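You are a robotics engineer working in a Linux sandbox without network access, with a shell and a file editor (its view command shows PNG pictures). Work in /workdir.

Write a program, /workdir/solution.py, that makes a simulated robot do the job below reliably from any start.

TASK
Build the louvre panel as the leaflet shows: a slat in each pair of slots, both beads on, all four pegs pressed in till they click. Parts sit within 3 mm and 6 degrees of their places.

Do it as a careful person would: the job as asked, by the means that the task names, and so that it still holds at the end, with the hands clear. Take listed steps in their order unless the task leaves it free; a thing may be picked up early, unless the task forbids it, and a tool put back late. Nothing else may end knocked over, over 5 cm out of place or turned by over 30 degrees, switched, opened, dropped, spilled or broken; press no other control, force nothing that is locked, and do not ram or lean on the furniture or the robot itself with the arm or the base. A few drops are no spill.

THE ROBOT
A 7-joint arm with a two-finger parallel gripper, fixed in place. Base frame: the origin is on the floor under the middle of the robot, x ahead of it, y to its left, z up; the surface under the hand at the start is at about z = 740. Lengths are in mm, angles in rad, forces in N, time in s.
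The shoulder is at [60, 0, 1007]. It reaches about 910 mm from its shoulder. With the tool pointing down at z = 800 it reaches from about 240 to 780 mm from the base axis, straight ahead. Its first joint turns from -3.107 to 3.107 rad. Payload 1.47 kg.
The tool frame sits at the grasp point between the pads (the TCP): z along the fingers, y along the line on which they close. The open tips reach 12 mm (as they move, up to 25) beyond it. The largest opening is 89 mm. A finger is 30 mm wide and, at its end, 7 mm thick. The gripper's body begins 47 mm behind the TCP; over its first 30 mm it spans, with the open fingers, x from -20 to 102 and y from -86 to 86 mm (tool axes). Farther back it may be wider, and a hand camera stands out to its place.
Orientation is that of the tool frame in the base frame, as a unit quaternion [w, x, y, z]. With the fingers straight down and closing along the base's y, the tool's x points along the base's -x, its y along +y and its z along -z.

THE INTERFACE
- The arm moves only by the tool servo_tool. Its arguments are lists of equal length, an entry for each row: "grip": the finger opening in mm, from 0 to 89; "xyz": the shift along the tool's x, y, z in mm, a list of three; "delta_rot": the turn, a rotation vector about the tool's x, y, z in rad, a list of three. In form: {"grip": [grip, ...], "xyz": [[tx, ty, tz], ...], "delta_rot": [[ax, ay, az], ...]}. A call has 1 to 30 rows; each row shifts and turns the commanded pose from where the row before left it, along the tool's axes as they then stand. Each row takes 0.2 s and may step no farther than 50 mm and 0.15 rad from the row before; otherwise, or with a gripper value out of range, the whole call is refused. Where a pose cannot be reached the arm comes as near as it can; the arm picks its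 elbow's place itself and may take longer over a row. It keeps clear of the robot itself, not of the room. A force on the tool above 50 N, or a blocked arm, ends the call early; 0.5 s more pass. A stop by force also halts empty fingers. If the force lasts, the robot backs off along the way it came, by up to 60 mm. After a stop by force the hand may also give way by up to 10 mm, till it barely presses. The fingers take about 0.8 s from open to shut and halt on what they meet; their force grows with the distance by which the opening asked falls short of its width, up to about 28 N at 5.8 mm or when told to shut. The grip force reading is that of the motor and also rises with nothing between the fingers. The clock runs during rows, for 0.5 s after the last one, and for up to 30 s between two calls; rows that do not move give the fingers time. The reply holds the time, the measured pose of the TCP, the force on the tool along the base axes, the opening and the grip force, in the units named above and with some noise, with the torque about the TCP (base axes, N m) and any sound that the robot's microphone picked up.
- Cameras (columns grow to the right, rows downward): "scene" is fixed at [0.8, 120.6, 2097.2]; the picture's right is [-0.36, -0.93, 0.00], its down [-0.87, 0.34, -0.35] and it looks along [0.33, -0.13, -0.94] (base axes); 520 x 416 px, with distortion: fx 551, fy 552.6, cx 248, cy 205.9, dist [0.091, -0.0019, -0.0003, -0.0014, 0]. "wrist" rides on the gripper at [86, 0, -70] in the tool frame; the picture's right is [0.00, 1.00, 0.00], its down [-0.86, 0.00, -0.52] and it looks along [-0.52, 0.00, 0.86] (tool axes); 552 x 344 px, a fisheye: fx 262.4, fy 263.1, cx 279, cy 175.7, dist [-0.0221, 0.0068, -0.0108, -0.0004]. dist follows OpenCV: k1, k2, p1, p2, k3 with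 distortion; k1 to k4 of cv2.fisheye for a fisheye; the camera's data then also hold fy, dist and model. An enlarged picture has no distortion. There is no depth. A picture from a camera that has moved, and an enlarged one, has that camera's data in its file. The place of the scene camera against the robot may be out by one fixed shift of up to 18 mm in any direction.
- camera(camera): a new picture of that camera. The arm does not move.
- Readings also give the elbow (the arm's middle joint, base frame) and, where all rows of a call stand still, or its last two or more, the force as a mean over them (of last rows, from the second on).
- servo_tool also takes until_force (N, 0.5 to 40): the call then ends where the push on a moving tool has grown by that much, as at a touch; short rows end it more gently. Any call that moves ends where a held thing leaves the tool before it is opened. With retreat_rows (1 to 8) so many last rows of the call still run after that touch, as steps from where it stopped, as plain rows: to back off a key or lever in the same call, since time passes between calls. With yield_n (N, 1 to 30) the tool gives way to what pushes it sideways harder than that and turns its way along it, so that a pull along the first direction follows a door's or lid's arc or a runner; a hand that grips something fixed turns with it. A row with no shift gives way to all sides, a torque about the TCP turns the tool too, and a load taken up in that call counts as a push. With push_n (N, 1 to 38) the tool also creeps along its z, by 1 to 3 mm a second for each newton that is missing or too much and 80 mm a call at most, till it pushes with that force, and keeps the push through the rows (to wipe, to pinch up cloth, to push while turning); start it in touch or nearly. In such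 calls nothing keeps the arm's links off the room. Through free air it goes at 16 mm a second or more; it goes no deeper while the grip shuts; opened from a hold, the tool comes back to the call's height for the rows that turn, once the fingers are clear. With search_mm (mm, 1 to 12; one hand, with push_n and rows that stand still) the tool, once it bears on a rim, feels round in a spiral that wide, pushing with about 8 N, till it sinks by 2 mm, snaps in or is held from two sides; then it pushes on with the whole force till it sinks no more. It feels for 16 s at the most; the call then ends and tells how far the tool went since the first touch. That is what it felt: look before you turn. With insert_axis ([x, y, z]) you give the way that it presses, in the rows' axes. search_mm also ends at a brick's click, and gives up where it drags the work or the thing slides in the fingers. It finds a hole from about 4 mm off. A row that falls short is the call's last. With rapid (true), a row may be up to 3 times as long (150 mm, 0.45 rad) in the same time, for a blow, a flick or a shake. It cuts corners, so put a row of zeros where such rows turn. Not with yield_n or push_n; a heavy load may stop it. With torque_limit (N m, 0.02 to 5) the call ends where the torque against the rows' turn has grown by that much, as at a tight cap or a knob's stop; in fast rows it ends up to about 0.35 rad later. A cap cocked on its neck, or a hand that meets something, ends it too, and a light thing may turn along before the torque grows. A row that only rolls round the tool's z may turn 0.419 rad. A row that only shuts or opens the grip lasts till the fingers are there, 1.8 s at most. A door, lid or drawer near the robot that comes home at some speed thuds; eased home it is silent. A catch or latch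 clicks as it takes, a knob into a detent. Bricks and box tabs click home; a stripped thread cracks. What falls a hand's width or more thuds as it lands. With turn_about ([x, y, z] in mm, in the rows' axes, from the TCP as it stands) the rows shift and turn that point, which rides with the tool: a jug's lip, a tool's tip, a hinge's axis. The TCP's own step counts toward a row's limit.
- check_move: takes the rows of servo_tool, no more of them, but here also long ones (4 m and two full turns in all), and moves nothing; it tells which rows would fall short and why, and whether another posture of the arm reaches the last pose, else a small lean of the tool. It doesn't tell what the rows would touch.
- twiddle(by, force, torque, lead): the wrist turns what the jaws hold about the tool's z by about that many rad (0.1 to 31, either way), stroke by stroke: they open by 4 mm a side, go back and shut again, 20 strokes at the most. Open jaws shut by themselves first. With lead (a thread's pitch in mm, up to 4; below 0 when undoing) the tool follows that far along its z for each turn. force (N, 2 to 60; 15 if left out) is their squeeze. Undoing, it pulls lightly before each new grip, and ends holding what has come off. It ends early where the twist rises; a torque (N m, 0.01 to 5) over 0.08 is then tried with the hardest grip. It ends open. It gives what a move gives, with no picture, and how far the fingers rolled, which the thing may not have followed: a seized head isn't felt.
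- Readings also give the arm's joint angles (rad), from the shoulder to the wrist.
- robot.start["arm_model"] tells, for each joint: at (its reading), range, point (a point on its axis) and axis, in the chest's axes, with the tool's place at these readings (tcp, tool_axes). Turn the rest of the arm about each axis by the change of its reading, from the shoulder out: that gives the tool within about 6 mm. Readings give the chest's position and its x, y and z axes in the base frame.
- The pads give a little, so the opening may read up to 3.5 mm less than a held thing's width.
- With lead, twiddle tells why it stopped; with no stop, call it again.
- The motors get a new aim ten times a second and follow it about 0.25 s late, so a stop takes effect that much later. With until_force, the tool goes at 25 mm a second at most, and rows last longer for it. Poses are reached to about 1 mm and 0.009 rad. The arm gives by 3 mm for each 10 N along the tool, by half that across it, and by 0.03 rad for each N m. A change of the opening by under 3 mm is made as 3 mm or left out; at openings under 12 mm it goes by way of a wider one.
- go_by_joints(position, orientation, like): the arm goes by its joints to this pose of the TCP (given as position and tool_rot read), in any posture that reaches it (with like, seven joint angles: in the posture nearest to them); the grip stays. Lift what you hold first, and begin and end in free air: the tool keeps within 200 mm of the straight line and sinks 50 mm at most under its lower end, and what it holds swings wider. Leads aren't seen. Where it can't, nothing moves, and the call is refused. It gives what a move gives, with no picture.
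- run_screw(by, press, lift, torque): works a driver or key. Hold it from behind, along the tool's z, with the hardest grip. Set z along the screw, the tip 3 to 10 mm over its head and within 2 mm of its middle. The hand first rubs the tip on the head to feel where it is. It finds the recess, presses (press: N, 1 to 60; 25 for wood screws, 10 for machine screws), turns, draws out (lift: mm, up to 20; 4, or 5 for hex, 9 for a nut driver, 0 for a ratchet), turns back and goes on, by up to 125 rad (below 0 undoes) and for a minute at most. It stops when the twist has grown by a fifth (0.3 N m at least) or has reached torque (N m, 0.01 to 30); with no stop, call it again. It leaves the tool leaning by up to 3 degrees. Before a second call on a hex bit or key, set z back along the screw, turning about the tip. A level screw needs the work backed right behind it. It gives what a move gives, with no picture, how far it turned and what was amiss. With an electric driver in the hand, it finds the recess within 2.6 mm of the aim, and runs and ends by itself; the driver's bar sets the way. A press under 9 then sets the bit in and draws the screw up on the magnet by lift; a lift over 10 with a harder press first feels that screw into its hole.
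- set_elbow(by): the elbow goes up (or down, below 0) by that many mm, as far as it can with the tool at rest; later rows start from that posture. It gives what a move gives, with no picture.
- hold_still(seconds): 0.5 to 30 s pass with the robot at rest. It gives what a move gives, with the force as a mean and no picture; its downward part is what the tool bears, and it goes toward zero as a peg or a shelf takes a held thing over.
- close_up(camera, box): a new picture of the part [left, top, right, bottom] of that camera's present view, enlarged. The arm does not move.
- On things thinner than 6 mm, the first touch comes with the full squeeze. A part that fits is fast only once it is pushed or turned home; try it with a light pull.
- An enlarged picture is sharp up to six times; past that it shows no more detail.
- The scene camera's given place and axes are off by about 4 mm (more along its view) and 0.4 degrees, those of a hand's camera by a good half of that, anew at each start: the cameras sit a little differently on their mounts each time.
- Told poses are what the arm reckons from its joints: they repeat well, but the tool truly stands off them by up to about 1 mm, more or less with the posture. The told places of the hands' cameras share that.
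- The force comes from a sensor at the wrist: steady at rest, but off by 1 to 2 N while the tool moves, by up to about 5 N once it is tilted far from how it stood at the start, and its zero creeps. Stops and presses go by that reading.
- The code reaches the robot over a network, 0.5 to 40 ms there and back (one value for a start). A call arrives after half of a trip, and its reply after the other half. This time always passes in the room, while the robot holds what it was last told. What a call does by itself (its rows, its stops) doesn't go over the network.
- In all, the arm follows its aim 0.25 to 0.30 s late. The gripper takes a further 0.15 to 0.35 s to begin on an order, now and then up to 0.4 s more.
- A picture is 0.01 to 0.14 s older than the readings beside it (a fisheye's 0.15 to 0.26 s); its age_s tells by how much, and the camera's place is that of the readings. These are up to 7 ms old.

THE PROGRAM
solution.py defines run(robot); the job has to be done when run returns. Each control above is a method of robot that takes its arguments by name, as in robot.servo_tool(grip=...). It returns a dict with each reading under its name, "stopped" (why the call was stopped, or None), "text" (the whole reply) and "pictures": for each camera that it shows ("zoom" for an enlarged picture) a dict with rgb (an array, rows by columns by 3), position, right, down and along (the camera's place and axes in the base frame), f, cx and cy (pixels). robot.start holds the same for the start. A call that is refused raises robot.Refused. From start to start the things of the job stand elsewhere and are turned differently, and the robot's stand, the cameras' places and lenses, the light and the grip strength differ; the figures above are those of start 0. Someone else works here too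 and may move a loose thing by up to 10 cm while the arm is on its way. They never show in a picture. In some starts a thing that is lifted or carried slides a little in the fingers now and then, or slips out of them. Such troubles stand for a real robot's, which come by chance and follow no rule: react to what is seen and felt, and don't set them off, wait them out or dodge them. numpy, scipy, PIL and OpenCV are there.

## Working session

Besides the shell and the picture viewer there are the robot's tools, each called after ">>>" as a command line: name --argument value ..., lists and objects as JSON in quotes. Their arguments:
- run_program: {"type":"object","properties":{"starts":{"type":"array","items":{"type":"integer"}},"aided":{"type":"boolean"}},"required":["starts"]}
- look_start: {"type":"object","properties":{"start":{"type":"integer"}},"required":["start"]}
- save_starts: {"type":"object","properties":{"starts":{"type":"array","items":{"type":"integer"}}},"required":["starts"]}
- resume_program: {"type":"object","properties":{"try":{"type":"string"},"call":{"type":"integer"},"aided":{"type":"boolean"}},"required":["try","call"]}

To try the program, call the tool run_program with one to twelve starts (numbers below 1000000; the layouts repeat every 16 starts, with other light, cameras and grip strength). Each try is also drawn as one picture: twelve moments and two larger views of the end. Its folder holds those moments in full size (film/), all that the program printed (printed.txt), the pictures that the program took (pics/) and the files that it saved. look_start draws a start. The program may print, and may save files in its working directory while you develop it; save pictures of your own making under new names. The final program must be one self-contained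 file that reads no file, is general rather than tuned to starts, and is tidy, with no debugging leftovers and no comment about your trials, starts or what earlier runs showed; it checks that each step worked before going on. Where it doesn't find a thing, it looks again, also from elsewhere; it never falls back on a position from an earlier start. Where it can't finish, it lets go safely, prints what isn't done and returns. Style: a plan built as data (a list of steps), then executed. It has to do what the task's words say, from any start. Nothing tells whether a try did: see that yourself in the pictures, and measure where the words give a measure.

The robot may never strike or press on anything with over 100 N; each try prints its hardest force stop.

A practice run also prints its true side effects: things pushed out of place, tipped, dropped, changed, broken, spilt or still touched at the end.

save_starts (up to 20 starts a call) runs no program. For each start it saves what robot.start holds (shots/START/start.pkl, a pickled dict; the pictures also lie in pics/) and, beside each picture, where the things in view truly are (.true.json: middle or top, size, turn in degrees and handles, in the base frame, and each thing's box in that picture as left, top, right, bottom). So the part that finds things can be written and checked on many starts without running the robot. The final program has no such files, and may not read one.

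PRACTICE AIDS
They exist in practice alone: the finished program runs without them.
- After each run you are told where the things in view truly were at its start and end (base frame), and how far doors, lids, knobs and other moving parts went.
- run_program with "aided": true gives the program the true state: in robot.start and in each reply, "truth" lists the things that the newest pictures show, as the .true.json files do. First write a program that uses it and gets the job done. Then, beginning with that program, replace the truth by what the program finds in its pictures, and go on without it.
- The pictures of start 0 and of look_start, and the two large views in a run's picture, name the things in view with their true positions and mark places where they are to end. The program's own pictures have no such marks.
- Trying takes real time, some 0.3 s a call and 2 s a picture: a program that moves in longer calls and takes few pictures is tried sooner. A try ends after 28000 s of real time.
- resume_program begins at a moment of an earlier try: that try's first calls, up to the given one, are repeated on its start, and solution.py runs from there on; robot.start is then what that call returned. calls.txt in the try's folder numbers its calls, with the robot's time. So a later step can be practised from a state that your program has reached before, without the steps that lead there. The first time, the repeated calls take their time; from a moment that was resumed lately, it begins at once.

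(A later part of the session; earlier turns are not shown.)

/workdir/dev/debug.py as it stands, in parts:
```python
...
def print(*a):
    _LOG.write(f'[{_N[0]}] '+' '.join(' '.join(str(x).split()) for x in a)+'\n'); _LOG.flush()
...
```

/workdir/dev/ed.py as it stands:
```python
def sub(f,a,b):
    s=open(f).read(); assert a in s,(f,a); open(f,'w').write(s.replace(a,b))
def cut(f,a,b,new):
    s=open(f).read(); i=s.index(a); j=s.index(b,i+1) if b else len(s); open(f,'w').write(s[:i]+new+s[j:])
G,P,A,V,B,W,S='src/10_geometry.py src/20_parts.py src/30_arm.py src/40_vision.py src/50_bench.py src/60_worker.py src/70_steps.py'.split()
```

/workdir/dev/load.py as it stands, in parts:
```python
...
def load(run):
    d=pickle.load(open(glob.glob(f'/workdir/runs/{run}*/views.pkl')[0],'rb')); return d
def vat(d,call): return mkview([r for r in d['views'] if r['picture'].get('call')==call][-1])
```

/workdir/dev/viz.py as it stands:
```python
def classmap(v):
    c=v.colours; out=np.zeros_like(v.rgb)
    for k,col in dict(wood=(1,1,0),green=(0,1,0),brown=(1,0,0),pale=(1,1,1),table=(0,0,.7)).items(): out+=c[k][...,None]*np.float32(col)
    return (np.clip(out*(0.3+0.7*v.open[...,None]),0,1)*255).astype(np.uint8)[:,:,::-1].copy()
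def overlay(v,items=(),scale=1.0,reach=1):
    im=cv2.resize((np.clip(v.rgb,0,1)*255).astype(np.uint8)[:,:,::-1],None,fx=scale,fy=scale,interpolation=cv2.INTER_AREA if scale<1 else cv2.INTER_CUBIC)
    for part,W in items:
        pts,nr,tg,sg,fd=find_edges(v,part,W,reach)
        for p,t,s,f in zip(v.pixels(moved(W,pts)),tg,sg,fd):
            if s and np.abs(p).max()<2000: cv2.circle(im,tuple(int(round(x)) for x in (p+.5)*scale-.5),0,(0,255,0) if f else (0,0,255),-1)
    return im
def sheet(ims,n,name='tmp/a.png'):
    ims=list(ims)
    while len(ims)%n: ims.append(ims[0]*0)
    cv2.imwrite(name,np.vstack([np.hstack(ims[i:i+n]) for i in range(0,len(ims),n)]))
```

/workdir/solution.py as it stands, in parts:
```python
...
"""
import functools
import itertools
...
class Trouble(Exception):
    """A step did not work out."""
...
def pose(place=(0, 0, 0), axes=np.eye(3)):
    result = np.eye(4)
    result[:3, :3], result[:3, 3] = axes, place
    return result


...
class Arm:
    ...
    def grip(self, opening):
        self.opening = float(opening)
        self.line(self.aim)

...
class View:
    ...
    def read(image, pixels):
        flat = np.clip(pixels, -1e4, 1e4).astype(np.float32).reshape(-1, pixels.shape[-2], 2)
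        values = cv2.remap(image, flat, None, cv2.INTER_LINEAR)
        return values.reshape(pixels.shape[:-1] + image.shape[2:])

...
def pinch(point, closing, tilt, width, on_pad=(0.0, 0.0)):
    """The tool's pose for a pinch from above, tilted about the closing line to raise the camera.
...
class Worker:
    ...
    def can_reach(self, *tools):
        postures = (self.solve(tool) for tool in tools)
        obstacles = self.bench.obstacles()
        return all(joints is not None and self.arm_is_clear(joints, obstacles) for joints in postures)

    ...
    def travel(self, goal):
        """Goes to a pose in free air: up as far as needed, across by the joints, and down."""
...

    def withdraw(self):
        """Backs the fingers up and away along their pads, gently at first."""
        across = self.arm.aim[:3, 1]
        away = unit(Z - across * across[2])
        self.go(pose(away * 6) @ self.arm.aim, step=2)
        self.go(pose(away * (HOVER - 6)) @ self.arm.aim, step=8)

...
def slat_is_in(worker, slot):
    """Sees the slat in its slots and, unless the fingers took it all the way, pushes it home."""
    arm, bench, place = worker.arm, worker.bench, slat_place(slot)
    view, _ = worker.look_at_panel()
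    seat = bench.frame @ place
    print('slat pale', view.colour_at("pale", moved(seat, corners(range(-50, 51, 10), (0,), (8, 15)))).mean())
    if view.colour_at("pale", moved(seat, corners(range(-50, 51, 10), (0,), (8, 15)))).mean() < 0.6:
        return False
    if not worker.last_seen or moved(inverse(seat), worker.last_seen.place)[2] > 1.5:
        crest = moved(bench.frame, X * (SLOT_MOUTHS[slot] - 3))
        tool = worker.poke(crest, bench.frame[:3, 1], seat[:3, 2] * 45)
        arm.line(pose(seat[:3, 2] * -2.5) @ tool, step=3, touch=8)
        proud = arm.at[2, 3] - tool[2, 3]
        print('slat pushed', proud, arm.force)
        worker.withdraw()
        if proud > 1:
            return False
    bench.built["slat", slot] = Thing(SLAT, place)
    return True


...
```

```bash
cd /workdir && cat > dev/lint.py <<'EOF'
import ast, builtins, sys, symtable, importlib.util, re
src=open('solution.py').read()
spec=importlib.util.spec_from_file_location('sol','solution.py'); m=importlib.util.module_from_spec(spec)
import os; os.makedirs('tmp',exist_ok=True); cwd=os.getcwd(); os.chdir('tmp'); exec(compile(src,'solution.py','exec'),m.__dict__); os.chdir(cwd)
def walk(t):
    for s in t.get_symbols():
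        if s.is_global() and s.is_referenced() and s.get_name() not in m.__dict__ and not hasattr(builtins,s.get_name()): print('UNDEFINED',s.get_name(),'in',t.get_name())
        if t.get_type()=='function' and s.is_local() and not s.is_referenced() and not s.is_parameter() and s.get_name()!='_' and not any(s.get_name() in c.get_identifiers() for c in allkids(t)): print('unused local',s.get_name(),'in',t.get_name())
    for c in t.get_children(): walk(c)
def allkids(t):
    for c in t.get_children():
        yield c; yield from allkids(c)
walk(symtable.symtable(src,'s','exec'))
tree=ast.parse(src)
attrs={}
for c in tree.body:
    if isinstance(c,ast.ClassDef):
        a=set(dir(m.__dict__[c.name]))
        for n in ast.walk(c):
            if isinstance(n,ast.Attribute) and isinstance(n.ctx,ast.Store) and isinstance(n.value,ast.Name) and n.value.id=='self': a.add(n.attr)
        attrs[c.name]=a
        for n in ast.walk(c):
            if isinstance(n,ast.Attribute) and isinstance(n.value,ast.Name) and n.value.id=='self' and n.attr not in a: print('NO ATTR',c.name,n.attr,n.lineno)
kinds=dict(worker='Worker',arm='Arm',bench='Bench',eye='Eye',view='View',thing='Thing',grasp='Grasp',part='Part',held='Thing',last_seen='Thing',kinematics='Kinematics')
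for n in ast.walk(tree):
    if isinstance(n,ast.Attribute):
        v=n.value; k=v.id if isinstance(v,ast.Name) else v.attr if isinstance(v,ast.Attribute) else None
        if k in kinds and n.attr not in attrs[kinds[k]] and n.attr not in('rec','call'): print('NO ATTR',k,n.attr,n.lineno)
main=src.split('# ---- dev only')[0]
for n in ast.walk(ast.parse(main)):
    if isinstance(n,(ast.FunctionDef,ast.ClassDef)) and len(re.findall(r'\b'+n.name+r'\b',main))<2 and n.name not in('run','__init__'): print('unused def',n.name)
for n in set(re.findall(r'\b[A-Z][A-Z_]{2,}\b',main)):
    if n in m.__dict__ and len(re.findall(r'\b'+n+r'\b',main))<2: print('unused const',n)
for i,l in enumerate(main.split('\n')):
    if len(l)>120: print('long line',i+1,len(l))
EOF
cat > build.sh <<'EOF'
#!/bin/bash
# ./build.sh [dev files...]  -> solution.py
cd /workdir; cat src/*.py "$@" > solution.py; python3 dev/lint.py
EOF
python3 - <<'EOF'
exec(open('dev/ed.py').read())
sub(G,'import functools','import collections\nimport functools')
sub(W,'''    def withdraw(self):''','''    def poke(self, point, closing, offset):
        """Brings the shut finger tips to an offset from a point; gives the tool's pose with them on the point."""
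        for side in (1, -1):
            tool = pinch(point, side * closing, 0, 0)
            if self.can_reach(tool, pose(offset) @ tool):
                self.arm.grip(0)
                self.travel(pose(offset) @ tool)
                return tool
        raise Trouble("the place to press is out of reach")

    def withdraw(self):''')
sub(S,'''        tool = worker.poke(crest, bench.frame[:3, 1], seat[:3, 2] * 45)''','''        closing = bench.frame[:3, 1] * np.sign(np.cross(Z, bench.frame[:3, 1]) @ crest)
        tool = worker.poke(crest, closing, seat[:3, 2] * 45)''')
EOF
./build.sh dev/debug.py; ls; ls runs 2>/dev/null | tail
```

```text
UNDEFINED xs in top
UNDEFINED ys in top
UNDEFINED side in top
UNDEFINED slot in top
UNDEFINED hole in top
unused local half in bevelled
unused local angles in turned
unused local half in frame_boxes
unused local others in outline_of
unused local where in misses
unused local rays in hides
unused local yaws in look_over
unused local reach in find_frame
unused local pitch in calibrate
unused local correction in misses
unused local where in misses
unused local roll in peg_shifting_grasps
long line 1044 124
build.sh
dev
pics
runs
shots
solution.py
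src
start0
tmp
017_start14
018_start14
019_start0
019_start1
019_start2
019_start3
019_start4
019_start5
019_start6
019_start7
```

```bash
cd /workdir && python3 - <<'EOF'
s=open('dev/lint.py').read()
s=s.replace("and not hasattr(builtins,s.get_name()):","and not hasattr(builtins,s.get_name()) and t.get_name()!='top':")
s=s.replace("if t.get_type()=='function' and s.is_local()","if False and s.is_local()")
open('dev/lint.py','w').write(s)
EOF
./build.sh dev/debug.py; cat dev/lg.sh dev/sum.sh; nproc; free -g
```

```text
long line 1044 124
#!/bin/bash
# lg.sh run [from] [to] : condensed log
f=$(ls /workdir/runs/$1*/log.txt | head -1)
awk -v a=${2:-0} -v b=${3:-99999} '{n=substr($1,2)+0} (substr($0,1,1)!="[")||(n>=a&&n<=b)' $f | if [ -n "$ALL" ]; then cat; else grep -v -e '\. servo' -e '\. go_by' -e ' stock ' -e 'measure find_again'; fi | grep -v '\. hold_' | sed "s/{'stops so far[^}]*}//" | cut -c1-${W:-200} | head -${N:-70}
#!/bin/bash
for r in /workdir/runs/$1*; do echo "$(basename $r): $(grep '==' $r/log.txt | tail -1)"; grep -e TROUBLE -e Error -e thud -e 'passed its limit' $r/log.txt | cut -c1-${W:-130} | head -${N:-7} | sed 's/^/    /'; done
2
               total        used        free      shared  buff/cache   available
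Mem:               3           0           3           0           0           3
Swap:              0           0           0
```

>>> run_program --starts '[0,3]' --aided true

```text
start 0: the program ran to its end; ended at 780 s after 546 calls; force stops 0; side effects: none; picture: runs/020_start0/film.png
truly, at the start (base frame, mm): louvre slat middle [516.0, 378.0, 763.0], turned -95.0 degrees; louvre slat middle [513.0, 346.0, 763.0], turned -95.0 degrees; louvre slat middle [510.0, 314.0, 763.0], turned -95.0 degrees; louvre slat middle [508.0, 282.0, 763.0], turned -95.0 degrees; louvre slat middle [505.0, 251.0, 763.0], turned -95.0 degrees; louvre slat middle [503.0, 219.0, 763.0], turned -95.0 degrees; louvre slat middle [500.0, 187.0, 763.0], turned -95.0 degrees; louvre bead middle [451.0, -290.0, 747.0], turned 175.0 degrees; louvre bead middle [530.0, -359.0, 747.0], turned 169.0 degrees; bead peg middle [347.0, -382.0, 746.0], turned -169.0 degrees; bead peg middle [324.0, -448.0, 746.0], turned 101.0 degrees; bead peg middle [332.0, -172.0, 746.0], turned 150.0 degrees; bead peg middle [633.0, -222.0, 746.0], turned 92.0 degrees; louvre frame middle [480.0, -51.0, 759.0], turned -95.0 degrees; leaflet middle [811.0, 56.0, 873.0], turned -91.0 degrees
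truly, at the end (base frame, mm): louvre slat middle [486.0, 21.0, 759.0], turned -95.0 degrees; louvre slat middle [490.0, 57.0, 759.0], turned -95.0 degrees; louvre slat middle [483.0, -15.0, 759.0], turned 85.0 degrees; louvre slat middle [474.0, -123.0, 759.0], turned 85.0 degrees; louvre slat middle [480.0, -51.0, 759.0], turned -95.0 degrees; louvre slat middle [477.0, -87.0, 759.0], turned -95.0 degrees; louvre slat middle [470.0, -159.0, 759.0], turned -95.0 degrees; louvre bead middle [406.0, -44.0, 782.0], turned 85.0 degrees; louvre bead middle [553.0, -58.0, 782.0], turned -95.0 degrees; bead peg middle [347.0, -382.0, 746.0], turned -169.0 degrees; bead peg middle [275.0, -171.0, 746.0], turned -30.0 degrees; bead peg middle [566.0, 41.0, 782.0], turned 16.0 degrees; bead peg middle [411.0, 55.0, 782.0], turned 15.0 degrees; louvre frame middle [480.0, -51.0, 759.0], turned -95.0 degrees; leaflet middle [811.0, 56.0, 873.0], turned -91.0 degrees

start 3: the program ran to its end; ended at 776 s after 520 calls; force stops 0; side effects: none; picture: runs/020_start3/film.png
truly, at the start (base frame, mm): louvre slat middle [512.0, 406.0, 763.0], turned -95.0 degrees; louvre slat middle [510.0, 374.0, 763.0], turned -95.0 degrees; louvre slat middle [507.0, 342.0, 763.0], turned -95.0 degrees; louvre slat middle [504.0, 310.0, 763.0], turned -95.0 degrees; louvre slat middle [501.0, 278.0, 763.0], turned -95.0 degrees; louvre slat middle [499.0, 246.0, 763.0], turned -95.0 degrees; louvre slat middle [496.0, 215.0, 763.0], turned -95.0 degrees; louvre bead middle [557.0, -532.0, 747.0], turned 8.0 degrees; louvre bead middle [403.0, -340.0, 747.0], turned -4.0 degrees; bead peg middle [271.0, -276.0, 746.0], turned -179.0 degrees; bead peg middle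 [334.0, -221.0, 746.0], turned -93.0 degrees; bead peg middle [404.0, -285.0, 746.0], turned -59.0 degrees; bead peg middle [296.0, -456.0, 746.0], turned -158.0 degrees; louvre frame middle [476.0, -24.0, 759.0], turned -95.0 degrees; leaflet middle [828.0, 55.0, 873.0], turned -76.0 degrees
truly, at the end (base frame, mm): louvre slat middle [467.0, -130.0, 759.0], turned -95.0 degrees; louvre slat middle [479.0, 13.0, 759.0], turned -95.0 degrees; louvre slat middle [482.0, 49.0, 759.0], turned -95.0 degrees; louvre slat middle [485.0, 85.0, 759.0], turned -95.0 degrees; louvre slat middle [476.0, -23.0, 759.0], turned -95.0 degrees; louvre slat middle [473.0, -59.0, 759.0], turned -95.0 degrees; louvre slat middle [470.0, -95.0, 759.0], turned -95.0 degrees; louvre bead middle [402.0, -16.0, 782.0], turned 85.0 degrees; louvre bead middle [549.0, -29.0, 782.0], turned -95.0 degrees; bead peg middle [545.0, -129.0, 782.0], turned -15.0 degrees; bead peg middle [562.0, 70.0, 782.0], turned -15.0 degrees; bead peg middle [389.0, -116.0, 781.0], turned -5.0 degrees; bead peg middle [406.0, 83.0, 782.0], turned 5.0 degrees; louvre frame middle [475.0, -23.0, 759.0], turned -95.0 degrees; leaflet middle [828.0, 55.0, 873.0], turned -76.0 degrees
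```

```bash
cd /workdir && N=20 dev/sum.sh 020; grep -n '==' runs/020_start0/log.txt | tail -8
```

```text
020_start0: [531] == fit peg 3
    [68] TROUBLE the slat left the fingers
    [75] TROUBLE check failed
    [441] TROUBLE the peg is no longer where it was
    [450] TROUBLE check failed
    [464] TROUBLE the peg is no longer where it was
    [473] TROUBLE check failed
    [526] TROUBLE a move fell short
    [528] TROUBLE in recovery a move fell short
    [531] TROUBLE check failed
    [540] TROUBLE the peg's hole is not to be seen
    [543] TROUBLE check failed
020_start3: [518] == all done
247:[277] == fit bead 1
275:[308] == fit bead 2
302:[338] == fit peg 1
346:[383] == fit peg 2
389:[426] == fit peg 3
411:[450] == fit peg 3
432:[473] == fit peg 3
497:[531] == fit peg 3
```

```bash
cd /workdir && ALL=1 N=45 dev/lg.sh 020_start0 55 85; echo; ALL=1 N=130 W=260 dev/lg.sh 020_start0 426 546
```

```text
[55] . go_by t 85.2 [500.6, 366.5, 951.2] F [-0.9, -0.8, -0.3] w 88.8   
[57] stock 57 0.7s ['slat [508 315 764] 0.88', 'slat [514 378 764] 0.88', 'slat [506 283 764] 0.84', 'slat [503 251 764] 0.81', 'slat? [500 219 764] 0.81', 'slat? [514 318 744] 0.36']
[58] . servo t 88.7 [501.0, 366.0, 951.6] F [-1.0, -0.7, -0.4] w 38.4   
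[59] . go_by t 90.3 [514.0, 378.0, 845.4] F [0.0, -0.3, 0.0] w 38.4   
[61] measure find_again slat grade 0.88 [ 0.26 -0.41 0. ] [ 0. 0. -0.11] true-fit [ 1.8 0.1 -1.3] tilt 0
[62] . servo t 93.5 [513.9, 377.8, 841.0] F [0.0, -0.4, -0.1] w 18.5   
[63] . servo t 96.5 [514.5, 377.7, 794.8] F [-0.1, -0.2, -0.1] w 18.5 touch  
[65] measure find_again slat grade 0.79 [-1.14 0.19 0. ] [ 0. 0. -0.03] true-fit [ 3. -0.1 -1.3] tilt 0
[66] . servo t 98.9 [514.6, 377.9, 795.2] F [0.0, 0.1, 0.0] w 7.1   
[67] . servo t 101.3 [514.0, 377.7, 846.2] F [-0.2, -0.1, -0.3] w 6.7   
[68] . servo t 102.5 [514.0, 377.8, 866.0] F [-0.1, -0.2, -0.3] w 0.0  stopped in row 2: the held thing left the tool 
[68] TROUBLE the slat left the fingers
[69] . servo t 104.3 [514.0, 377.8, 865.9] F [-0.1, 0.0, -0.3] w 88.8   
[70] . go_by t 105.9 [497.8, 365.3, 1021.8] F [-1.1, -0.9, -0.5] w 88.8   
[72] stock 72 0.6s ['slat [521 378 764] 0.92', 'slat [508 315 764] 0.91', 'slat [503 252 764] 0.89', 'slat [505 283 764] 0.82', 'slat [500 220 764] 0.80', 'slat? [497 188 764] 0.74', 'slat? [513 320 7
[73] . go_by t 110.0 [433.4, -46.6, 938.8] F [-0.2, 0.0, -0.3] w 88.8   
[75] follow [-0.21 -0.1 ] 0.00 [(0, [-0.0, -0.0]), (1, [0.1, 0.0]), (2, [-0.0, 0.2]), (3, [-0.1, -0.1])]
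[75] slat pale 0.0
[75] TROUBLE check failed
[75] == fit slat 2
[76] . go_by t 113.6 [505.9, 364.3, 950.8] F [-0.9, -0.8, -0.3] w 88.8   
[78] stock 78 0.5s ['slat [519 378 764] 0.92', 'slat [509 315 764] 0.86', 'slat [505 283 764] 0.85', 'slat [503 251 764] 0.82', 'slat? [499 220 764] 0.75', 'slat? [513 318 744] 0.38']
[79] . servo t 117.8 [504.5, 364.8, 950.9] F [-1.0, -0.8, -0.3] w 38.0   
[80] . go_by t 119.4 [518.8, 377.9, 845.5] F [-0.1, -0.3, -0.1] w 38.0   
[82] measure find_again slat grade 0.88 [ 0.6 -0.11 0. ] [ 0. 0. -0.03] true-fit [ 1.4 0.3 -0.3] tilt 0
[83] . servo t 122.8 [519.0, 377.7, 840.0] F [0.1, -0.1, -0.2] w 18.1   
[84] . servo t 125.8 [519.2, 377.9, 795.2] F [0.2, -0.2, 0.1] w 18.1 touch  

[426] . servo t 619.8 [566.8, 40.0, 870.0] F [0.1, 0.3, 0.0] w 0.0   
[426] == fit peg 3
[427] . servo t 621.6 [566.9, 40.0, 869.9] F [0.2, 0.2, 0.0] w 88.8   
[428] . go_by t 623.1 [433.2, -46.4, 939.0] F [-0.1, 0.3, -0.1] w 88.8   
[430] follow [ 0.2 -0.05] 0.00 [(2, [0.1, -0.5]), (3, [-0.0, 0.2])]
[431] . go_by t 625.8 [333.3, -366.4, 934.2] F [0.4, 0.9, -0.1] w 88.8   
[433] stock 433 0.5s ['block [ 438 -435 756] 0.95', 'peg [ 348 -383 748] 0.91', 'peg [ 322 -448 748] 0.90']
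[434] . servo t 628.8 [333.7, -366.1, 934.3] F [0.3, 1.0, -0.2] w 44.1   
[435] . go_by t 630.1 [348.3, -382.2, 815.8] F [0.1, 0.4, 0.0] w 44.1   
[437] measure find_again peg grade 0.71 [ 0.33 -0.79 0. ] [0. 0. 1.63] true-fit [ 0.1 0.1 -1.2] tilt 81
[438] . servo t 632.9 [348.6, -383.9, 812.0] F [0.2, 0.4, 0.2] w 23.9   
[439] . servo t 635.9 [348.3, -383.7, 765.8] F [0.1, 0.3, 0.1] w 23.9 touch  
[441] measure find_again peg grade 0.38 [ 0.27 -0.99 0. ] [-0. -0. -1.46] true-fit [-0.4 0.9 -1.2] tilt 81
[441] TROUBLE the peg is no longer where it was
[442] . servo t 638.1 [348.4, -383.9, 772.2] F [0.3, 0.6, 0.0] w 23.9   
[443] . servo t 639.9 [347.9, -383.3, 815.7] F [0.0, 0.2, 0.2] w 23.9   
[444] . servo t 641.6 [347.9, -383.3, 815.8] F [0.1, 0.3, 0.0] w 88.8   
[445] . go_by t 642.9 [336.8, -365.8, 934.6] F [0.3, 0.7, -0.2] w 88.8   
[447] stock 447 0.5s ['block [ 438 -435 756] 0.95', 'peg [ 349 -383 748] 0.89', 'peg [ 322 -448 748] 0.87']
[448] . go_by t 646.9 [432.9, -47.0, 938.5] F [-0.1, 0.2, -0.2] w 88.8   
[450] follow [-0.38 0.11] 0.13 [(3, [-0.0, 0.0])]
[450] peg brown [0. 0. 0. 0. 0. 0. 0.]
[450] TROUBLE check failed
[450] == fit peg 3
[451] . go_by t 649.5 [433.2, -45.9, 938.9] F [-0.2, 0.3, 0.0] w 88.8   
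[453] follow [ 0.14 -0.04] -0.15 [(2, [0.1, -0.5]), (3, [-0.0, 0.2])]
[454] . go_by t 652.4 [336.4, -366.6, 934.6] F [0.4, 1.1, -0.3] w 88.8   
[456] stock 456 0.5s ['block [ 438 -435 756] 0.95', 'peg [ 322 -448 748] 0.88', 'peg [ 348 -383 748] 0.86']
[457] . servo t 655.4 [336.6, -366.2, 934.6] F [0.4, 1.1, -0.1] w 44.3   
[458] . go_by t 656.8 [348.8, -382.5, 816.4] F [0.3, 0.3, 0.0] w 44.3   
[460] measure find_again peg grade 0.71 [-0.02 -0.79 0. ] [ 0. -0. 1.91] true-fit [ 0.2 0.3 -1.2] tilt 81
[461] . servo t 659.6 [348.2, -383.2, 811.4] F [0.0, 0.5, 0.0] w 24.4   
[462] . servo t 662.5 [348.4, -383.4, 766.1] F [-0.1, 0.2, 0.1] w 24.4 touch  
[464] measure find_again peg grade 0.45 [ 0.35 -0.73 0. ] [-0. 0. -1.73] true-fit [-0.4 0.8 -1.2] tilt 81
[464] TROUBLE the peg is no longer where it was
[465] . servo t 664.7 [348.1, -383.4, 772.3] F [0.1, 0.4, 0.1] w 24.4   
[466] . servo t 666.5 [348.2, -383.2, 816.4] F [0.1, 0.3, -0.3] w 24.4   
[467] . servo t 668.2 [348.2, -383.2, 816.4] F [0.3, 0.4, -0.1] w 88.4   
[468] . go_by t 669.6 [336.6, -366.2, 934.3] F [0.2, 0.8, -0.5] w 88.8   
[470] stock 470 0.5s ['block [ 438 -435 756] 0.95', 'peg [ 322 -448 748] 0.93', 'peg [ 348 -383 748] 0.90']
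[471] . go_by t 673.6 [433.2, -46.9, 938.9] F [0.0, 0.3, -0.3] w 88.4   
[473] follow [-0.03 0.01] 0.01 [(3, [-0.0, 0.0])]
[473] peg brown [0. 0. 0. 0. 0. 0. 0.]
[473] TROUBLE check failed
[473] == fit peg 3
[474] . go_by t 676.2 [432.7, -45.4, 939.1] F [-0.2, 0.6, -0.2] w 88.8   
[476] follow [ 0.28 -0.06] 0.02 [(2, [0.1, -0.6]), (3, [-0.0, 0.2])]
[477] . go_by t 679.1 [312.1, -430.7, 934.6] F [0.5, 0.9, -0.4] w 88.4   
[479] stock 479 0.5s ['block? [ 440 -434 756] 0.56', 'peg [ 349 -384 748] 0.89', 'peg [ 323 -448 748] 0.84']
[480] . servo t 682.0 [311.9, -429.8, 934.8] F [0.3, 1.0, -0.5] w 44.1   
[481] . go_by t 685.5 [309.3, -459.1, 839.3] F [-1.9, -0.8, -0.6] w 44.1   
[482] . servo t 686.5 [309.4, -459.4, 819.2] F [-1.9, -0.7, -0.5] w 44.1   
[484] measure find_again peg grade 0.76 [-1.32 -1.18 0. ] [ 0. -0. 1.32] true-fit [ 0.6 0.1 -1.2] tilt 81
[485] . servo t 689.3 [308.1, -461.1, 815.0] F [-1.8, -0.8, -0.4] w 23.9   
[486] . servo t 692.2 [308.0, -460.6, 769.5] F [-1.8, -0.6, -0.3] w 23.9 touch  
[488] measure find_again peg grade 0.77 [1.14 0.24 0. ] [-0. 0. 0.29] true-fit [-0.5 -0.2 -1.2] tilt 81
[489] . servo t 694.4 [307.9, -460.6, 769.8] F [-1.7, -0.5, -0.2] w 14.5   
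[490] . servo t 696.8 [308.2, -460.5, 820.0] F [-1.9, -0.6, -0.4] w 14.5   
[491] . servo t 698.0 [308.0, -460.6, 840.3] F [-1.8, -1.0, -0.6] w 14.5   
[492] . go_by t 701.9 [409.1, -149.0, 851.3] F [0.2, 0.2, 0.4] w 14.5   
[494] measure check_hold peg grade 0.65 [0. 0.59 1.49] [ 0. -0. -0.] true-fit [-1.2 -0.7 -0.1] tilt 0
[495] . servo t 704.5 [409.0, -149.2, 842.4] F [0.3, 0.1, 0.6] w 14.5   
[496] . servo t 707.9 [410.1, -149.4, 832.6] F [0.1, 0.2, 1.2] w 14.5 touch stopped in row 15: TOUCHED 
[496] peg in 15 24.601449333252845 [ 0.91 -0.13] [0.1 0.2 1.2]
[497] . servo t 709.5 [409.6, -149.3, 846.1] F [-0.1, 0.1, 0.5] w 14.5   
[498] . servo t 710.6 [410.9, -150.1, 843.0] F [0.3, 0.2, 0.5] w 14.5   
[499] . servo t 714.1 [412.5, -150.4, 832.0] F [0.4, 0.1, 1.0] w 14.5 touch stopped in row 15: TOUCHED 
[499] peg in 15 24.001449333252936 [ 1.62 -0.51] [0.4 0.1 1. ]
[500] . servo t 715.7 [411.1, -149.7, 846.4] F [0.2, 0.1, 0.6] w 14.5   
[501] . servo t 716.9 [408.1, -148.6, 842.5] F [0.3, 0.2, 0.6] w 14.5   
[502] . servo t 720.5 [408.6, -148.6, 831.5] F [0.2, 0.1, 0.5] w 14.5 touch stopped in row 15: TOUCHED 
[502] peg in 15 23.50291734961411 [1.1 0.06] [0.2 0.1 0.5]
[503] . servo t 722.2 [407.6, -148.4, 846.8] F [0.3, 0.3, 0.5] w 14.5   
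[504] . servo t 723.6 [412.7, -150.6, 842.0] F [0.1, 0.2, 0.7] w 14.5   
[505] . servo t 727.3 [413.8, -150.7, 830.9] F [0.2, 0.0, 1.7] w 14.5 touch stopped in row 16: TOUCHED 
[505] peg in 15 22.902917349614086 [ 1.22 -0.2 ] [0.2 0. 1.7]
[506] . servo t 729.0 [413.2, -150.6, 846.5] F [0.1, 0.3, 0.4] w 14.5   
[507] . servo t 730.6 [405.9, -147.6, 842.7] F [0.3, 0.1, 0.5] w 14.5   
[508] . servo t 734.7 [406.4, -147.8, 821.1] F [0.3, 0.1, 0.4] w 14.5 touch  
[508] peg in 15 13.102917349614131 [0.59 0.24] [0.3 0.1 0.4]
[509] . servo t 735.9 [406.4, -147.8, 821.1] F [0.1, 0.2, 0.7] w 24.4   
[510] . servo t 737.2 [406.3, -148.0, 827.5] F [0.2, 0.3, 0.6] w 24.4   
[511] . servo t 739.0 [406.3, -147.5, 872.1] F [0.2, 0.2, 0.5] w 24.4   
[512] . servo t 740.6 [406.4, -147.6, 871.9] F [0.2, 0.3, 0.5] w 88.8   
[513] . go_by t 742.1 [432.6, -45.9, 939.0] F [0.0, 0.5, -0.2] w 88.8   
[515] follow [-0.04 -0.01] 0.01 [(3, [-0.0, -0.0])]
[515] peg brown [0.88 0.95 0.77 0.43 0.02 0. 0. ]
[516] . servo t 745.3 [433.0, -46.4, 939.1] F [0.0, 0.5, -0.1] w 0.0   
[517] . go_by t 746.5 [391.4, -143.3, 863.5] F [0.0, 0.5, 0.1] w 0.0   
[518] . servo t 750.8 [392.3, -143.1, 830.8] F [0.3, 0.5, 0.4] w 0.0 touch stopped in row 19: TOUCHED 
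[518] peg top 3.3799523955331097
[519] . servo t 751.8 [391.8, -142.9, 830.7] F [-0.1, 0.8, 4.3] w 0.0   
[520] . servo t 752.7 [393.1, -143.4, 830.6] F [-0.3, 1.4, 7.7] w 0.0   
[521] . servo t 753.7 [393.5, -143.2, 830.4] F [-0.5, 1.7, 11.2] w 0.0   
[522] . servo t 754.6 [393.9, -142.0, 830.6] F [-0.7, 2.9, 15.7] w 0.0   
[523] . servo t 755.6 [393.7, -142.6, 830.5] F [-1.0, 2.7, 19.0] w 0.0   
[524] . servo t 756.5 [394.9, -142.7, 830.3] F [0.7, 2.4, 23.2] w 0.0   
[525] . servo t 757.7 [395.5, -144.5, 830.4] F [1.7, 0.9, 25.2] w 0.0   
[525] press [ 3.78 -1.84 2.98] [ 1.7 0.4 25.1] 2
[526] . servo t 758.8 [391.5, -143.1, 830.6] F [-0.1, 1.1, 17.4] w 0.0   
[526] TROUBLE a move fell short
[527] . servo t 761.5 [391.7, -143.1, 831.1] F [0.1, 0.5, 0.2] w 88.8   
[527] REFUSED go_by_joints it found no way there; nothing moved
[528] . servo t 764.3 [366.2, -131.9, 976.4] F [0.2, 0.5, -0.8] w 88.8   
[528] TROUBLE in recovery a move fell short
[528] REFUSED go_by_joints it found no way there; nothing moved
[529] . servo t 765.1 [370.0, -133.9, 985.2] F [-0.1, 0.6, -0.3] w 88.8   
[531] stock 531 0.3s ['peg [ 274 -170 748] 0.97']
[531] TROUBLE check failed
[531] == fit peg 3
[532] . go_by t 768.5 [432.8, -46.8, 938.5] F [-0.3, 0.5, -0.3] w 88.8   
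[534] follow [0. 0.08] 0.03 [(3, [-0.0, 0.0])]
[535] . go_by t 771.2 [438.3, -75.6, 938.5] F [-0.3, 0.4, 0.0] w 88.8   
[537] follow [-0.47 -0.11] 0.08 [(3, [-0.0, -0.0])]
[538] . go_by t 775.2 [444.1, -20.5, 939.0] F [0.4, 0.8, 0.0] w 88.8   
[540] follow [0. 0.] 0.00 []
[540] TROUBLE the peg's hole is not to be seen
[541] . go_by t 778.8 [432.5, -45.6, 939.2] F [0.1, 0.3, -0.3] w 88.8   
[543] follow [0.47 0.1 ] -0.08 [(3, [0.0, 0.0])]
[543] peg brown [0. 0. 0. 0. 0. 0. 0.]
[543] TROUBLE check failed
[543] frame (array([480.1 , -51.63, 775.82]), np.float64(-96.13870609361774)) cpu 34.067401081
```

```bash
cd /workdir && cat dev/load.py dev/show.py; python3 dev/show.py 020_start0 0.5 3 441 464 488 494 515 476; ls runs/020_start0/; ls runs/020_start0/pics | tail -5
```

```text
import glob,pickle,sys,time
for f in sorted(glob.glob('/workdir/src/*.py')): exec(open(f).read())
exec(open('/workdir/dev/viz.py').read())
np.set_printoptions(precision=2,suppress=True,linewidth=200)
PARTS={p.name:p for p in (SLAT,BEAD,PEG,BLOCK,FRAME)}
class _E: pass
def mkview(rec):
    e=_E(); e.mount,e.correction,e.balance=rec['mount'],rec['correction'],rec['balance']
    p=dict(rec['picture']); p['rgb']=cv2.imdecode(p['rgb'],1)
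    v=View(p,e,rec['opening']); v.rec=rec; v.call=p.get('call'); v.truth=p.get('truth'); return v
def load(run):
    d=pickle.load(open(glob.glob(f'/workdir/runs/{run}*/views.pkl')[0],'rb')); return d
def vat(d,call): return mkview([r for r in d['views'] if r['picture'].get('call')==call][-1])
# usage: show.py run scale cols call...
exec(open('/workdir/dev/load.py').read())
d=load(sys.argv[1]); ims=[]
for c in sys.argv[4:]:
    cm=c.endswith('c'); v=vat(d,int(c.rstrip('c')))
    if cm: ims.append(cv2.resize(classmap(v),None,fx=float(sys.argv[2]),fy=float(sys.argv[2]))); continue
    im=overlay(v,[(PARTS[f[1]],f[6]) for f in v.rec['fits']],scale=float(sys.argv[2])); cv2.putText(im,c,(3,14),0,.5,(0,255,255)); ims.append(im)
sheet(ims,int(sys.argv[3]))
calls.txt
film
film.png
log.txt
pics
printed.txt
solution.py
views.pkl
591_zoom.png
594_zoom.json
594_zoom.png
597_zoom.json
597_zoom.png
```

View /workdir/tmp/a.png

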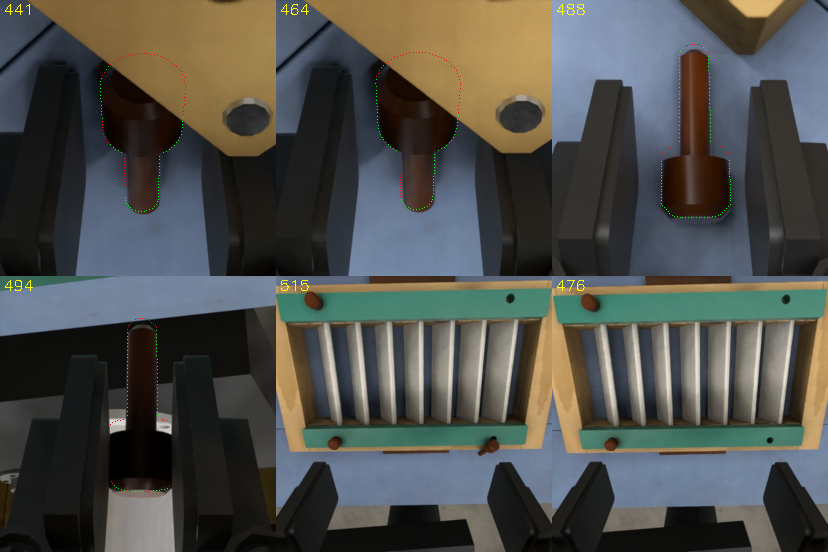

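```bash
cd /workdir && cat > tmp/t.py <<'EOF'
exec(open('/workdir/dev/load.py').read())
d=load('020_start0')
for c in (476,488,494,515):
    v=vat(d,c); print(c,'tool',v.tool[:3,3],v.tool[:3,0],v.tool[:3,2])
    for x in v.truth:
        if 'slat' not in x['name']: print('   ',{k:x[k] for k in x if k not in('box','size')})
    for f in v.rec['fits']: print('  fit',f[0],f[2][:3,3],f[2][:3,2],'->',f[6][:3,3],f[6][:3,2])
print(d['frame'])
EOF
python3 tmp/t.py; grep -h -e 'peg in' -e 'check_hold peg' -e 'peg top' -e 'press' runs/020*/log.txt | cut -c1-150
```

```text
476 tool [432.62 -45.7  938.92] [ 0.97 -0.11  0.23] [ 0.23 -0.02 -0.97]
    {'name': 'louvre bead', 'centre': [406.0, -44.0, 782.0], 'yaw': 85.0, 'tilt': 0, 'foot_top_z': [775.0, 789.0]}
    {'name': 'louvre bead', 'centre': [553.0, -58.0, 782.0], 'yaw': -95.0, 'tilt': 0, 'foot_top_z': [775.0, 789.0]}
    {'name': 'bead peg', 'centre': [347.0, -382.0, 746.0], 'yaw': -169.0, 'tilt': 81, 'foot_top_z': [734.0, 758.0]}
    {'name': 'bead peg', 'centre': [324.0, -448.0, 746.0], 'yaw': 101.0, 'tilt': 81, 'foot_top_z': [734.0, 758.0]}
    {'name': 'bead peg', 'centre': [566.0, 42.0, 782.0], 'yaw': 16.0, 'tilt': 1, 'foot_top_z': [762.0, 801.0]}
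    {'name': 'bead peg', 'centre': [411.0, 55.0, 782.0], 'yaw': 15.0, 'tilt': 0, 'foot_top_z': [762.0, 802.0]}
    {'name': 'louvre frame', 'centre': [480.0, -51.0, 759.0], 'yaw': -95.0, 'tilt': 0, 'foot_top_z': [740.0, 779.0]}
    {'name': 'leaflet', 'centre': [811.0, 56.0, 873.0], 'yaw': -91.0, 'tilt': 0, 'foot_top_z': [740.0, 1005.0]}
488 tool [ 307.82 -460.45  769.68] [0.49 0.41 0.77] [ 0.59  0.49 -0.64]
    {'name': 'louvre bead', 'centre': [406.0, -44.0, 782.0], 'yaw': 85.0, 'tilt': 0, 'foot_top_z': [775.0, 789.0]}
    {'name': 'louvre bead', 'centre': [553.0, -58.0, 782.0], 'yaw': -95.0, 'tilt': 0, 'foot_top_z': [775.0, 789.0]}
    {'name': 'bead peg', 'centre': [347.0, -382.0, 746.0], 'yaw': -169.0, 'tilt': 81, 'foot_top_z': [734.0, 758.0]}
    {'name': 'bead peg', 'centre': [324.0, -448.0, 746.0], 'yaw': 101.0, 'tilt': 81, 'foot_top_z': [734.0, 758.0]}
    {'name': 'bead peg', 'centre': [566.0, 42.0, 782.0], 'yaw': 16.0, 'tilt': 1, 'foot_top_z': [762.0, 801.0]}
    {'name': 'bead peg', 'centre': [411.0, 55.0, 782.0], 'yaw': 15.0, 'tilt': 0, 'foot_top_z': [762.0, 802.0]}
    {'name': 'louvre frame', 'centre': [480.0, -51.0, 759.0], 'yaw': -95.0, 'tilt': 0, 'foot_top_z': [740.0, 779.0]}
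  fit find_again [ 313.56 -456.32  749.22] [ 0.76  0.64 -0.16] -> [ 314.7  -456.07  749.22] [ 0.75  0.64 -0.16]
494 tool [ 409.12 -149.2   851.6 ] [ 0.8  -0.29 -0.52] [-0.48  0.18 -0.86]
    {'name': 'louvre bead', 'centre': [406.0, -44.0, 782.0], 'yaw': 85.0, 'tilt': 0, 'foot_top_z': [775.0, 789.0]}
    {'name': 'louvre bead', 'centre': [553.0, -58.0, 782.0], 'yaw': -95.0, 'tilt': 0, 'foot_top_z': [775.0, 789.0]}
    {'name': 'bead peg', 'centre': [347.0, -382.0, 746.0], 'yaw': -169.0, 'tilt': 81, 'foot_top_z': [734.0, 758.0]}
    {'name': 'bead peg', 'centre': [390.0, -142.0, 827.0], 'yaw': -5.0, 'tilt': 0, 'foot_top_z': [808.0, 847.0]}
    {'name': 'bead peg', 'centre': [566.0, 42.0, 782.0], 'yaw': 16.0, 'tilt': 1, 'foot_top_z': [762.0, 801.0]}
    {'name': 'bead peg', 'centre': [411.0, 55.0, 782.0], 'yaw': 15.0, 'tilt': 0, 'foot_top_z': [762.0, 802.0]}
    {'name': 'louvre frame', 'centre': [480.0, -51.0, 759.0], 'yaw': -95.0, 'tilt': 0, 'foot_top_z': [740.0, 779.0]}
    {'name': 'leaflet', 'centre': [811.0, 56.0, 873.0], 'yaw': -91.0, 'tilt': 0, 'foot_top_z': [740.0, 1005.0]}
  fit check_hold [ 391.08 -142.54  841.4 ] [ 0.  0. -1.] -> [ 390.88 -143.09  839.91] [ 0.  0. -1.]
515 tool [432.66 -46.2  939.08] [ 0.97 -0.1   0.22] [ 0.22 -0.02 -0.97]
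    {'name': 'louvre bead', 'centre': [407.0, -44.0, 782.0], 'yaw': 85.0, 'tilt': 0, 'foot_top_z': [775.0, 789.0]}
    {'name': 'louvre bead', 'centre': [553.0, -58.0, 782.0], 'yaw': -95.0, 'tilt': 0, 'foot_top_z': [775.0, 789.0]}
    {'name': 'bead peg', 'centre': [347.0, -382.0, 746.0], 'yaw': -169.0, 'tilt': 81, 'foot_top_z': [734.0, 758.0]}
    {'name': 'bead peg', 'centre': [380.0, -135.0, 789.0], 'yaw': -26.0, 'tilt': 45, 'foot_top_z': [770.0, 808.0]}
    {'name': 'bead peg', 'centre': [566.0, 41.0, 782.0], 'yaw': 16.0, 'tilt': 0, 'foot_top_z': [762.0, 801.0]}
    {'name': 'bead peg', 'centre': [411.0, 55.0, 782.0], 'yaw': 15.0, 'tilt': 0, 'foot_top_z': [763.0, 802.0]}
    {'name': 'louvre frame', 'centre': [480.0, -51.0, 759.0], 'yaw': -95.0, 'tilt': 0, 'foot_top_z': [740.0, 779.0]}
    {'name': 'leaflet', 'centre': [811.0, 56.0, 873.0], 'yaw': -91.0, 'tilt': 0, 'foot_top_z': [740.0, 1005.0]}
[[ -0.11   0.99   0.   480.1 ]
 [ -0.99  -0.11   0.   -51.63]
 [  0.     0.     1.   775.82]
 [  0.     0.     0.     1.  ]]
[359] measure check_hold peg grade 0.80 [0. 0.46 1.59] [-0. 0. 0.] true-fit [-0.7 -0.8 0.6] tilt 0
[361] peg in 17 15.847060184985821 [ 0.01 -0.4 ] [-0.1 0. 3.6]
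[371] peg top 14.37995239553311
[381] press [ 1.07 -0.37 -1.32] [ 0.3 -2.5 10.2] 1
[404] measure check_hold peg grade 0.80 [-0. 0.19 -0.57] [-0. 0. 0.] true-fit [-0.2 -0.2 0.7] tilt 1
[406] peg in 9 11.364948064119517 [0.8 0.52] [0.5 1.1 3.4]
[416] peg top 10.2799523955332
[424] press [ 0. -0.06 -1.52] [-1.4 -0.8 9.9] 2
[494] measure check_hold peg grade 0.65 [0. 0.59 1.49] [ 0. -0. -0.] true-fit [-1.2 -0.7 -0.1] tilt 0
[496] peg in 15 24.601449333252845 [ 0.91 -0.13] [0.1 0.2 1.2]
[499] peg in 15 24.001449333252936 [ 1.62 -0.51] [0.4 0.1 1. ]
[502] peg in 15 23.50291734961411 [1.1 0.06] [0.2 0.1 0.5]
[505] peg in 15 22.902917349614086 [ 1.22 -0.2 ] [0.2 0. 1.7]
[508] peg in 15 13.102917349614131 [0.59 0.24] [0.3 0.1 0.4]
[518] peg top 3.3799523955331097
[525] press [ 3.78 -1.84 2.98] [ 1.7 0.4 25.1] 2
[337] measure check_hold peg grade 0.79 [-0. -0.08 -0.37] [-0. 0. 0.] true-fit [-0.4 -0.1 0.6] tilt 0
[339] peg in 15 16.56597228563487 [ 0.39 -0.11] [-1.6 0. 3. ]
[349] peg top 15.528848011837908
[359] press [ 0.25 -0.72 -1.57] [-0.8 -0.7 10.5] 1
[403] measure check_hold peg grade 0.82 [ 0. -0.13 0.47] [-0. -0. -0.] true-fit [-0.7 0. 0.5] tilt 1
[405] peg in 9 10.432642693855314 [0.13 0.01] [-2.4 -0.2 4. ]
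[415] peg top 9.72884801183784
[423] press [-0.89 0.09 -1.07] [-1.4 -0.7 9.8] 2
[447] measure check_hold peg grade 0.73 [0. 0.15 0.08] [ 0. 0. -0.] true-fit [-0.3 -0.5 -0.2] tilt 0
[449] peg in 15 15.845871546412582 [ 1. -0.13] [-1.9 -0.1 3.1]
[459] peg top 15.328848011837863
[469] press [ 0.49 -0.12 -1.57] [-0.7 0.9 10.3] 3
[492] measure check_hold peg grade 0.73 [ 0. 0.06 -0.83] [-0. -0. 0.] true-fit [-0.9 -0.1 0.5] tilt 1
[494] peg in 9 11.699552035341753 [0.5 0.01] [-2.5 0.4 3.8]
[504] peg top 9.328848011837863
[512] press [ 0.08 0.01 -0.97] [-1.3 0.2 9.7] 4
```

```bash
cd /workdir && sed -n '526,532p' runs/020_start0/calls.txt | cut -c1-900; grep -c REFUSED runs/0[12]*/log.txt | grep -v ':0'; grep -A2 REFUSED runs/01[56]*/log.txt runs/020_start3/log.txt | cut -c1-150 | head -40
```

```text
526 758.8 s servo_tool
527 761.5 s servo_tool
528 764.3 s servo_tool
529 765.1 s servo_tool
530 766.1 s hold_still
531 766.1 s close_up
532 768.5 s go_by_joints
runs/015_start8/log.txt:2
runs/016_start11/log.txt:3
runs/016_start9/log.txt:1
runs/020_start0/log.txt:3
runs/020_start3/log.txt:2
runs/015_start8/log.txt:[442] REFUSED go_by_joints it found no way there; nothing moved
runs/015_start8/log.txt-[443] . servo t 932.7 [329.9, -20.7, 1020.2] F [-0.9, 1.0, -0.8] w 88.8   {'stops so far': '1, the hardest at 50 N'}
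runs/015_start8/log.txt-[444] . servo t 935.6 [239.7, -166.0, 1054.3] F [-1.1, 0.4, -0.9] w 88.8   {'out of reach, approached as far as the arm can': 
--
runs/015_start8/log.txt:[696] REFUSED go_by_joints it found no way there; nothing moved
runs/015_start8/log.txt-[697] . servo t 1266.2 [265.8, -70.4, 1027.9] F [-0.9, 0.7, -0.7] w 88.8   {'stops so far': '1, the hardest at 50 N'}
runs/015_start8/log.txt-[698] . servo t 1269.7 [209.3, -180.0, 1055.5] F [-1.2, 0.6, -0.7] w 88.8   {'out of reach, approached as far as the arm can':
--
runs/016_start11/log.txt:[471] REFUSED go_by_joints it found no way there; nothing moved
runs/016_start11/log.txt-[472] . servo t 703.6 [-203.6, 542.7, 1104.7] F [-1.8, 0.4, 0.4] w 88.9   
runs/016_start11/log.txt-[474] stock 474 0.1s []
--
runs/016_start11/log.txt:[513] REFUSED go_by_joints it found no way there; nothing moved
runs/016_start11/log.txt-[514] . servo t 767.3 [-204.1, 543.7, 1105.1] F [-2.0, 0.5, 0.3] w 88.9   
runs/016_start11/log.txt-[516] stock 516 0.1s []
--
runs/016_start11/log.txt:[555] REFUSED go_by_joints it found no way there; nothing moved
runs/016_start11/log.txt-[556] . servo t 829.5 [-204.3, 541.9, 1104.8] F [-1.7, 0.7, 0.3] w 88.9   
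runs/016_start11/log.txt-[558] stock 558 0.1s []
--
runs/016_start9/log.txt:[396] REFUSED go_by_joints it found no way there; nothing moved
runs/016_start9/log.txt-[397] . servo t 587.0 [291.1, -203.9, 933.4] F [-0.3, 0.7, 1.2] w 88.3   
runs/016_start9/log.txt-[399] stock 399 0.5s ['peg [ 306 -218 746] 0.94']
--
runs/020_start3/log.txt:[365] REFUSED go_by_joints it found no way there; nothing moved
runs/020_start3/log.txt-[366] . servo t 549.0 [316.7, -206.2, 933.3] F [-0.5, 0.1, -1.6] w 89.0   
runs/020_start3/log.txt-[368] stock 368 0.5s ['peg [ 272 -274 747] 0.99', 'peg [ 405 -284 747] 0.96', 'peg [ 332 -219 747] 0.93']
--
runs/020_start3/log.txt:[475] REFUSED go_by_joints it found no way there; nothing moved
runs/020_start3/log.txt-[476] . servo t 713.6 [260.6, -257.8, 932.9] F [-0.2, 0.4, -0.8] w 89.0   
runs/020_start3/log.txt-[478] stock 478 0.4s ['block? [ 432 -406 755] 0.73', 'peg [ 272 -274 747] 0.93']
```

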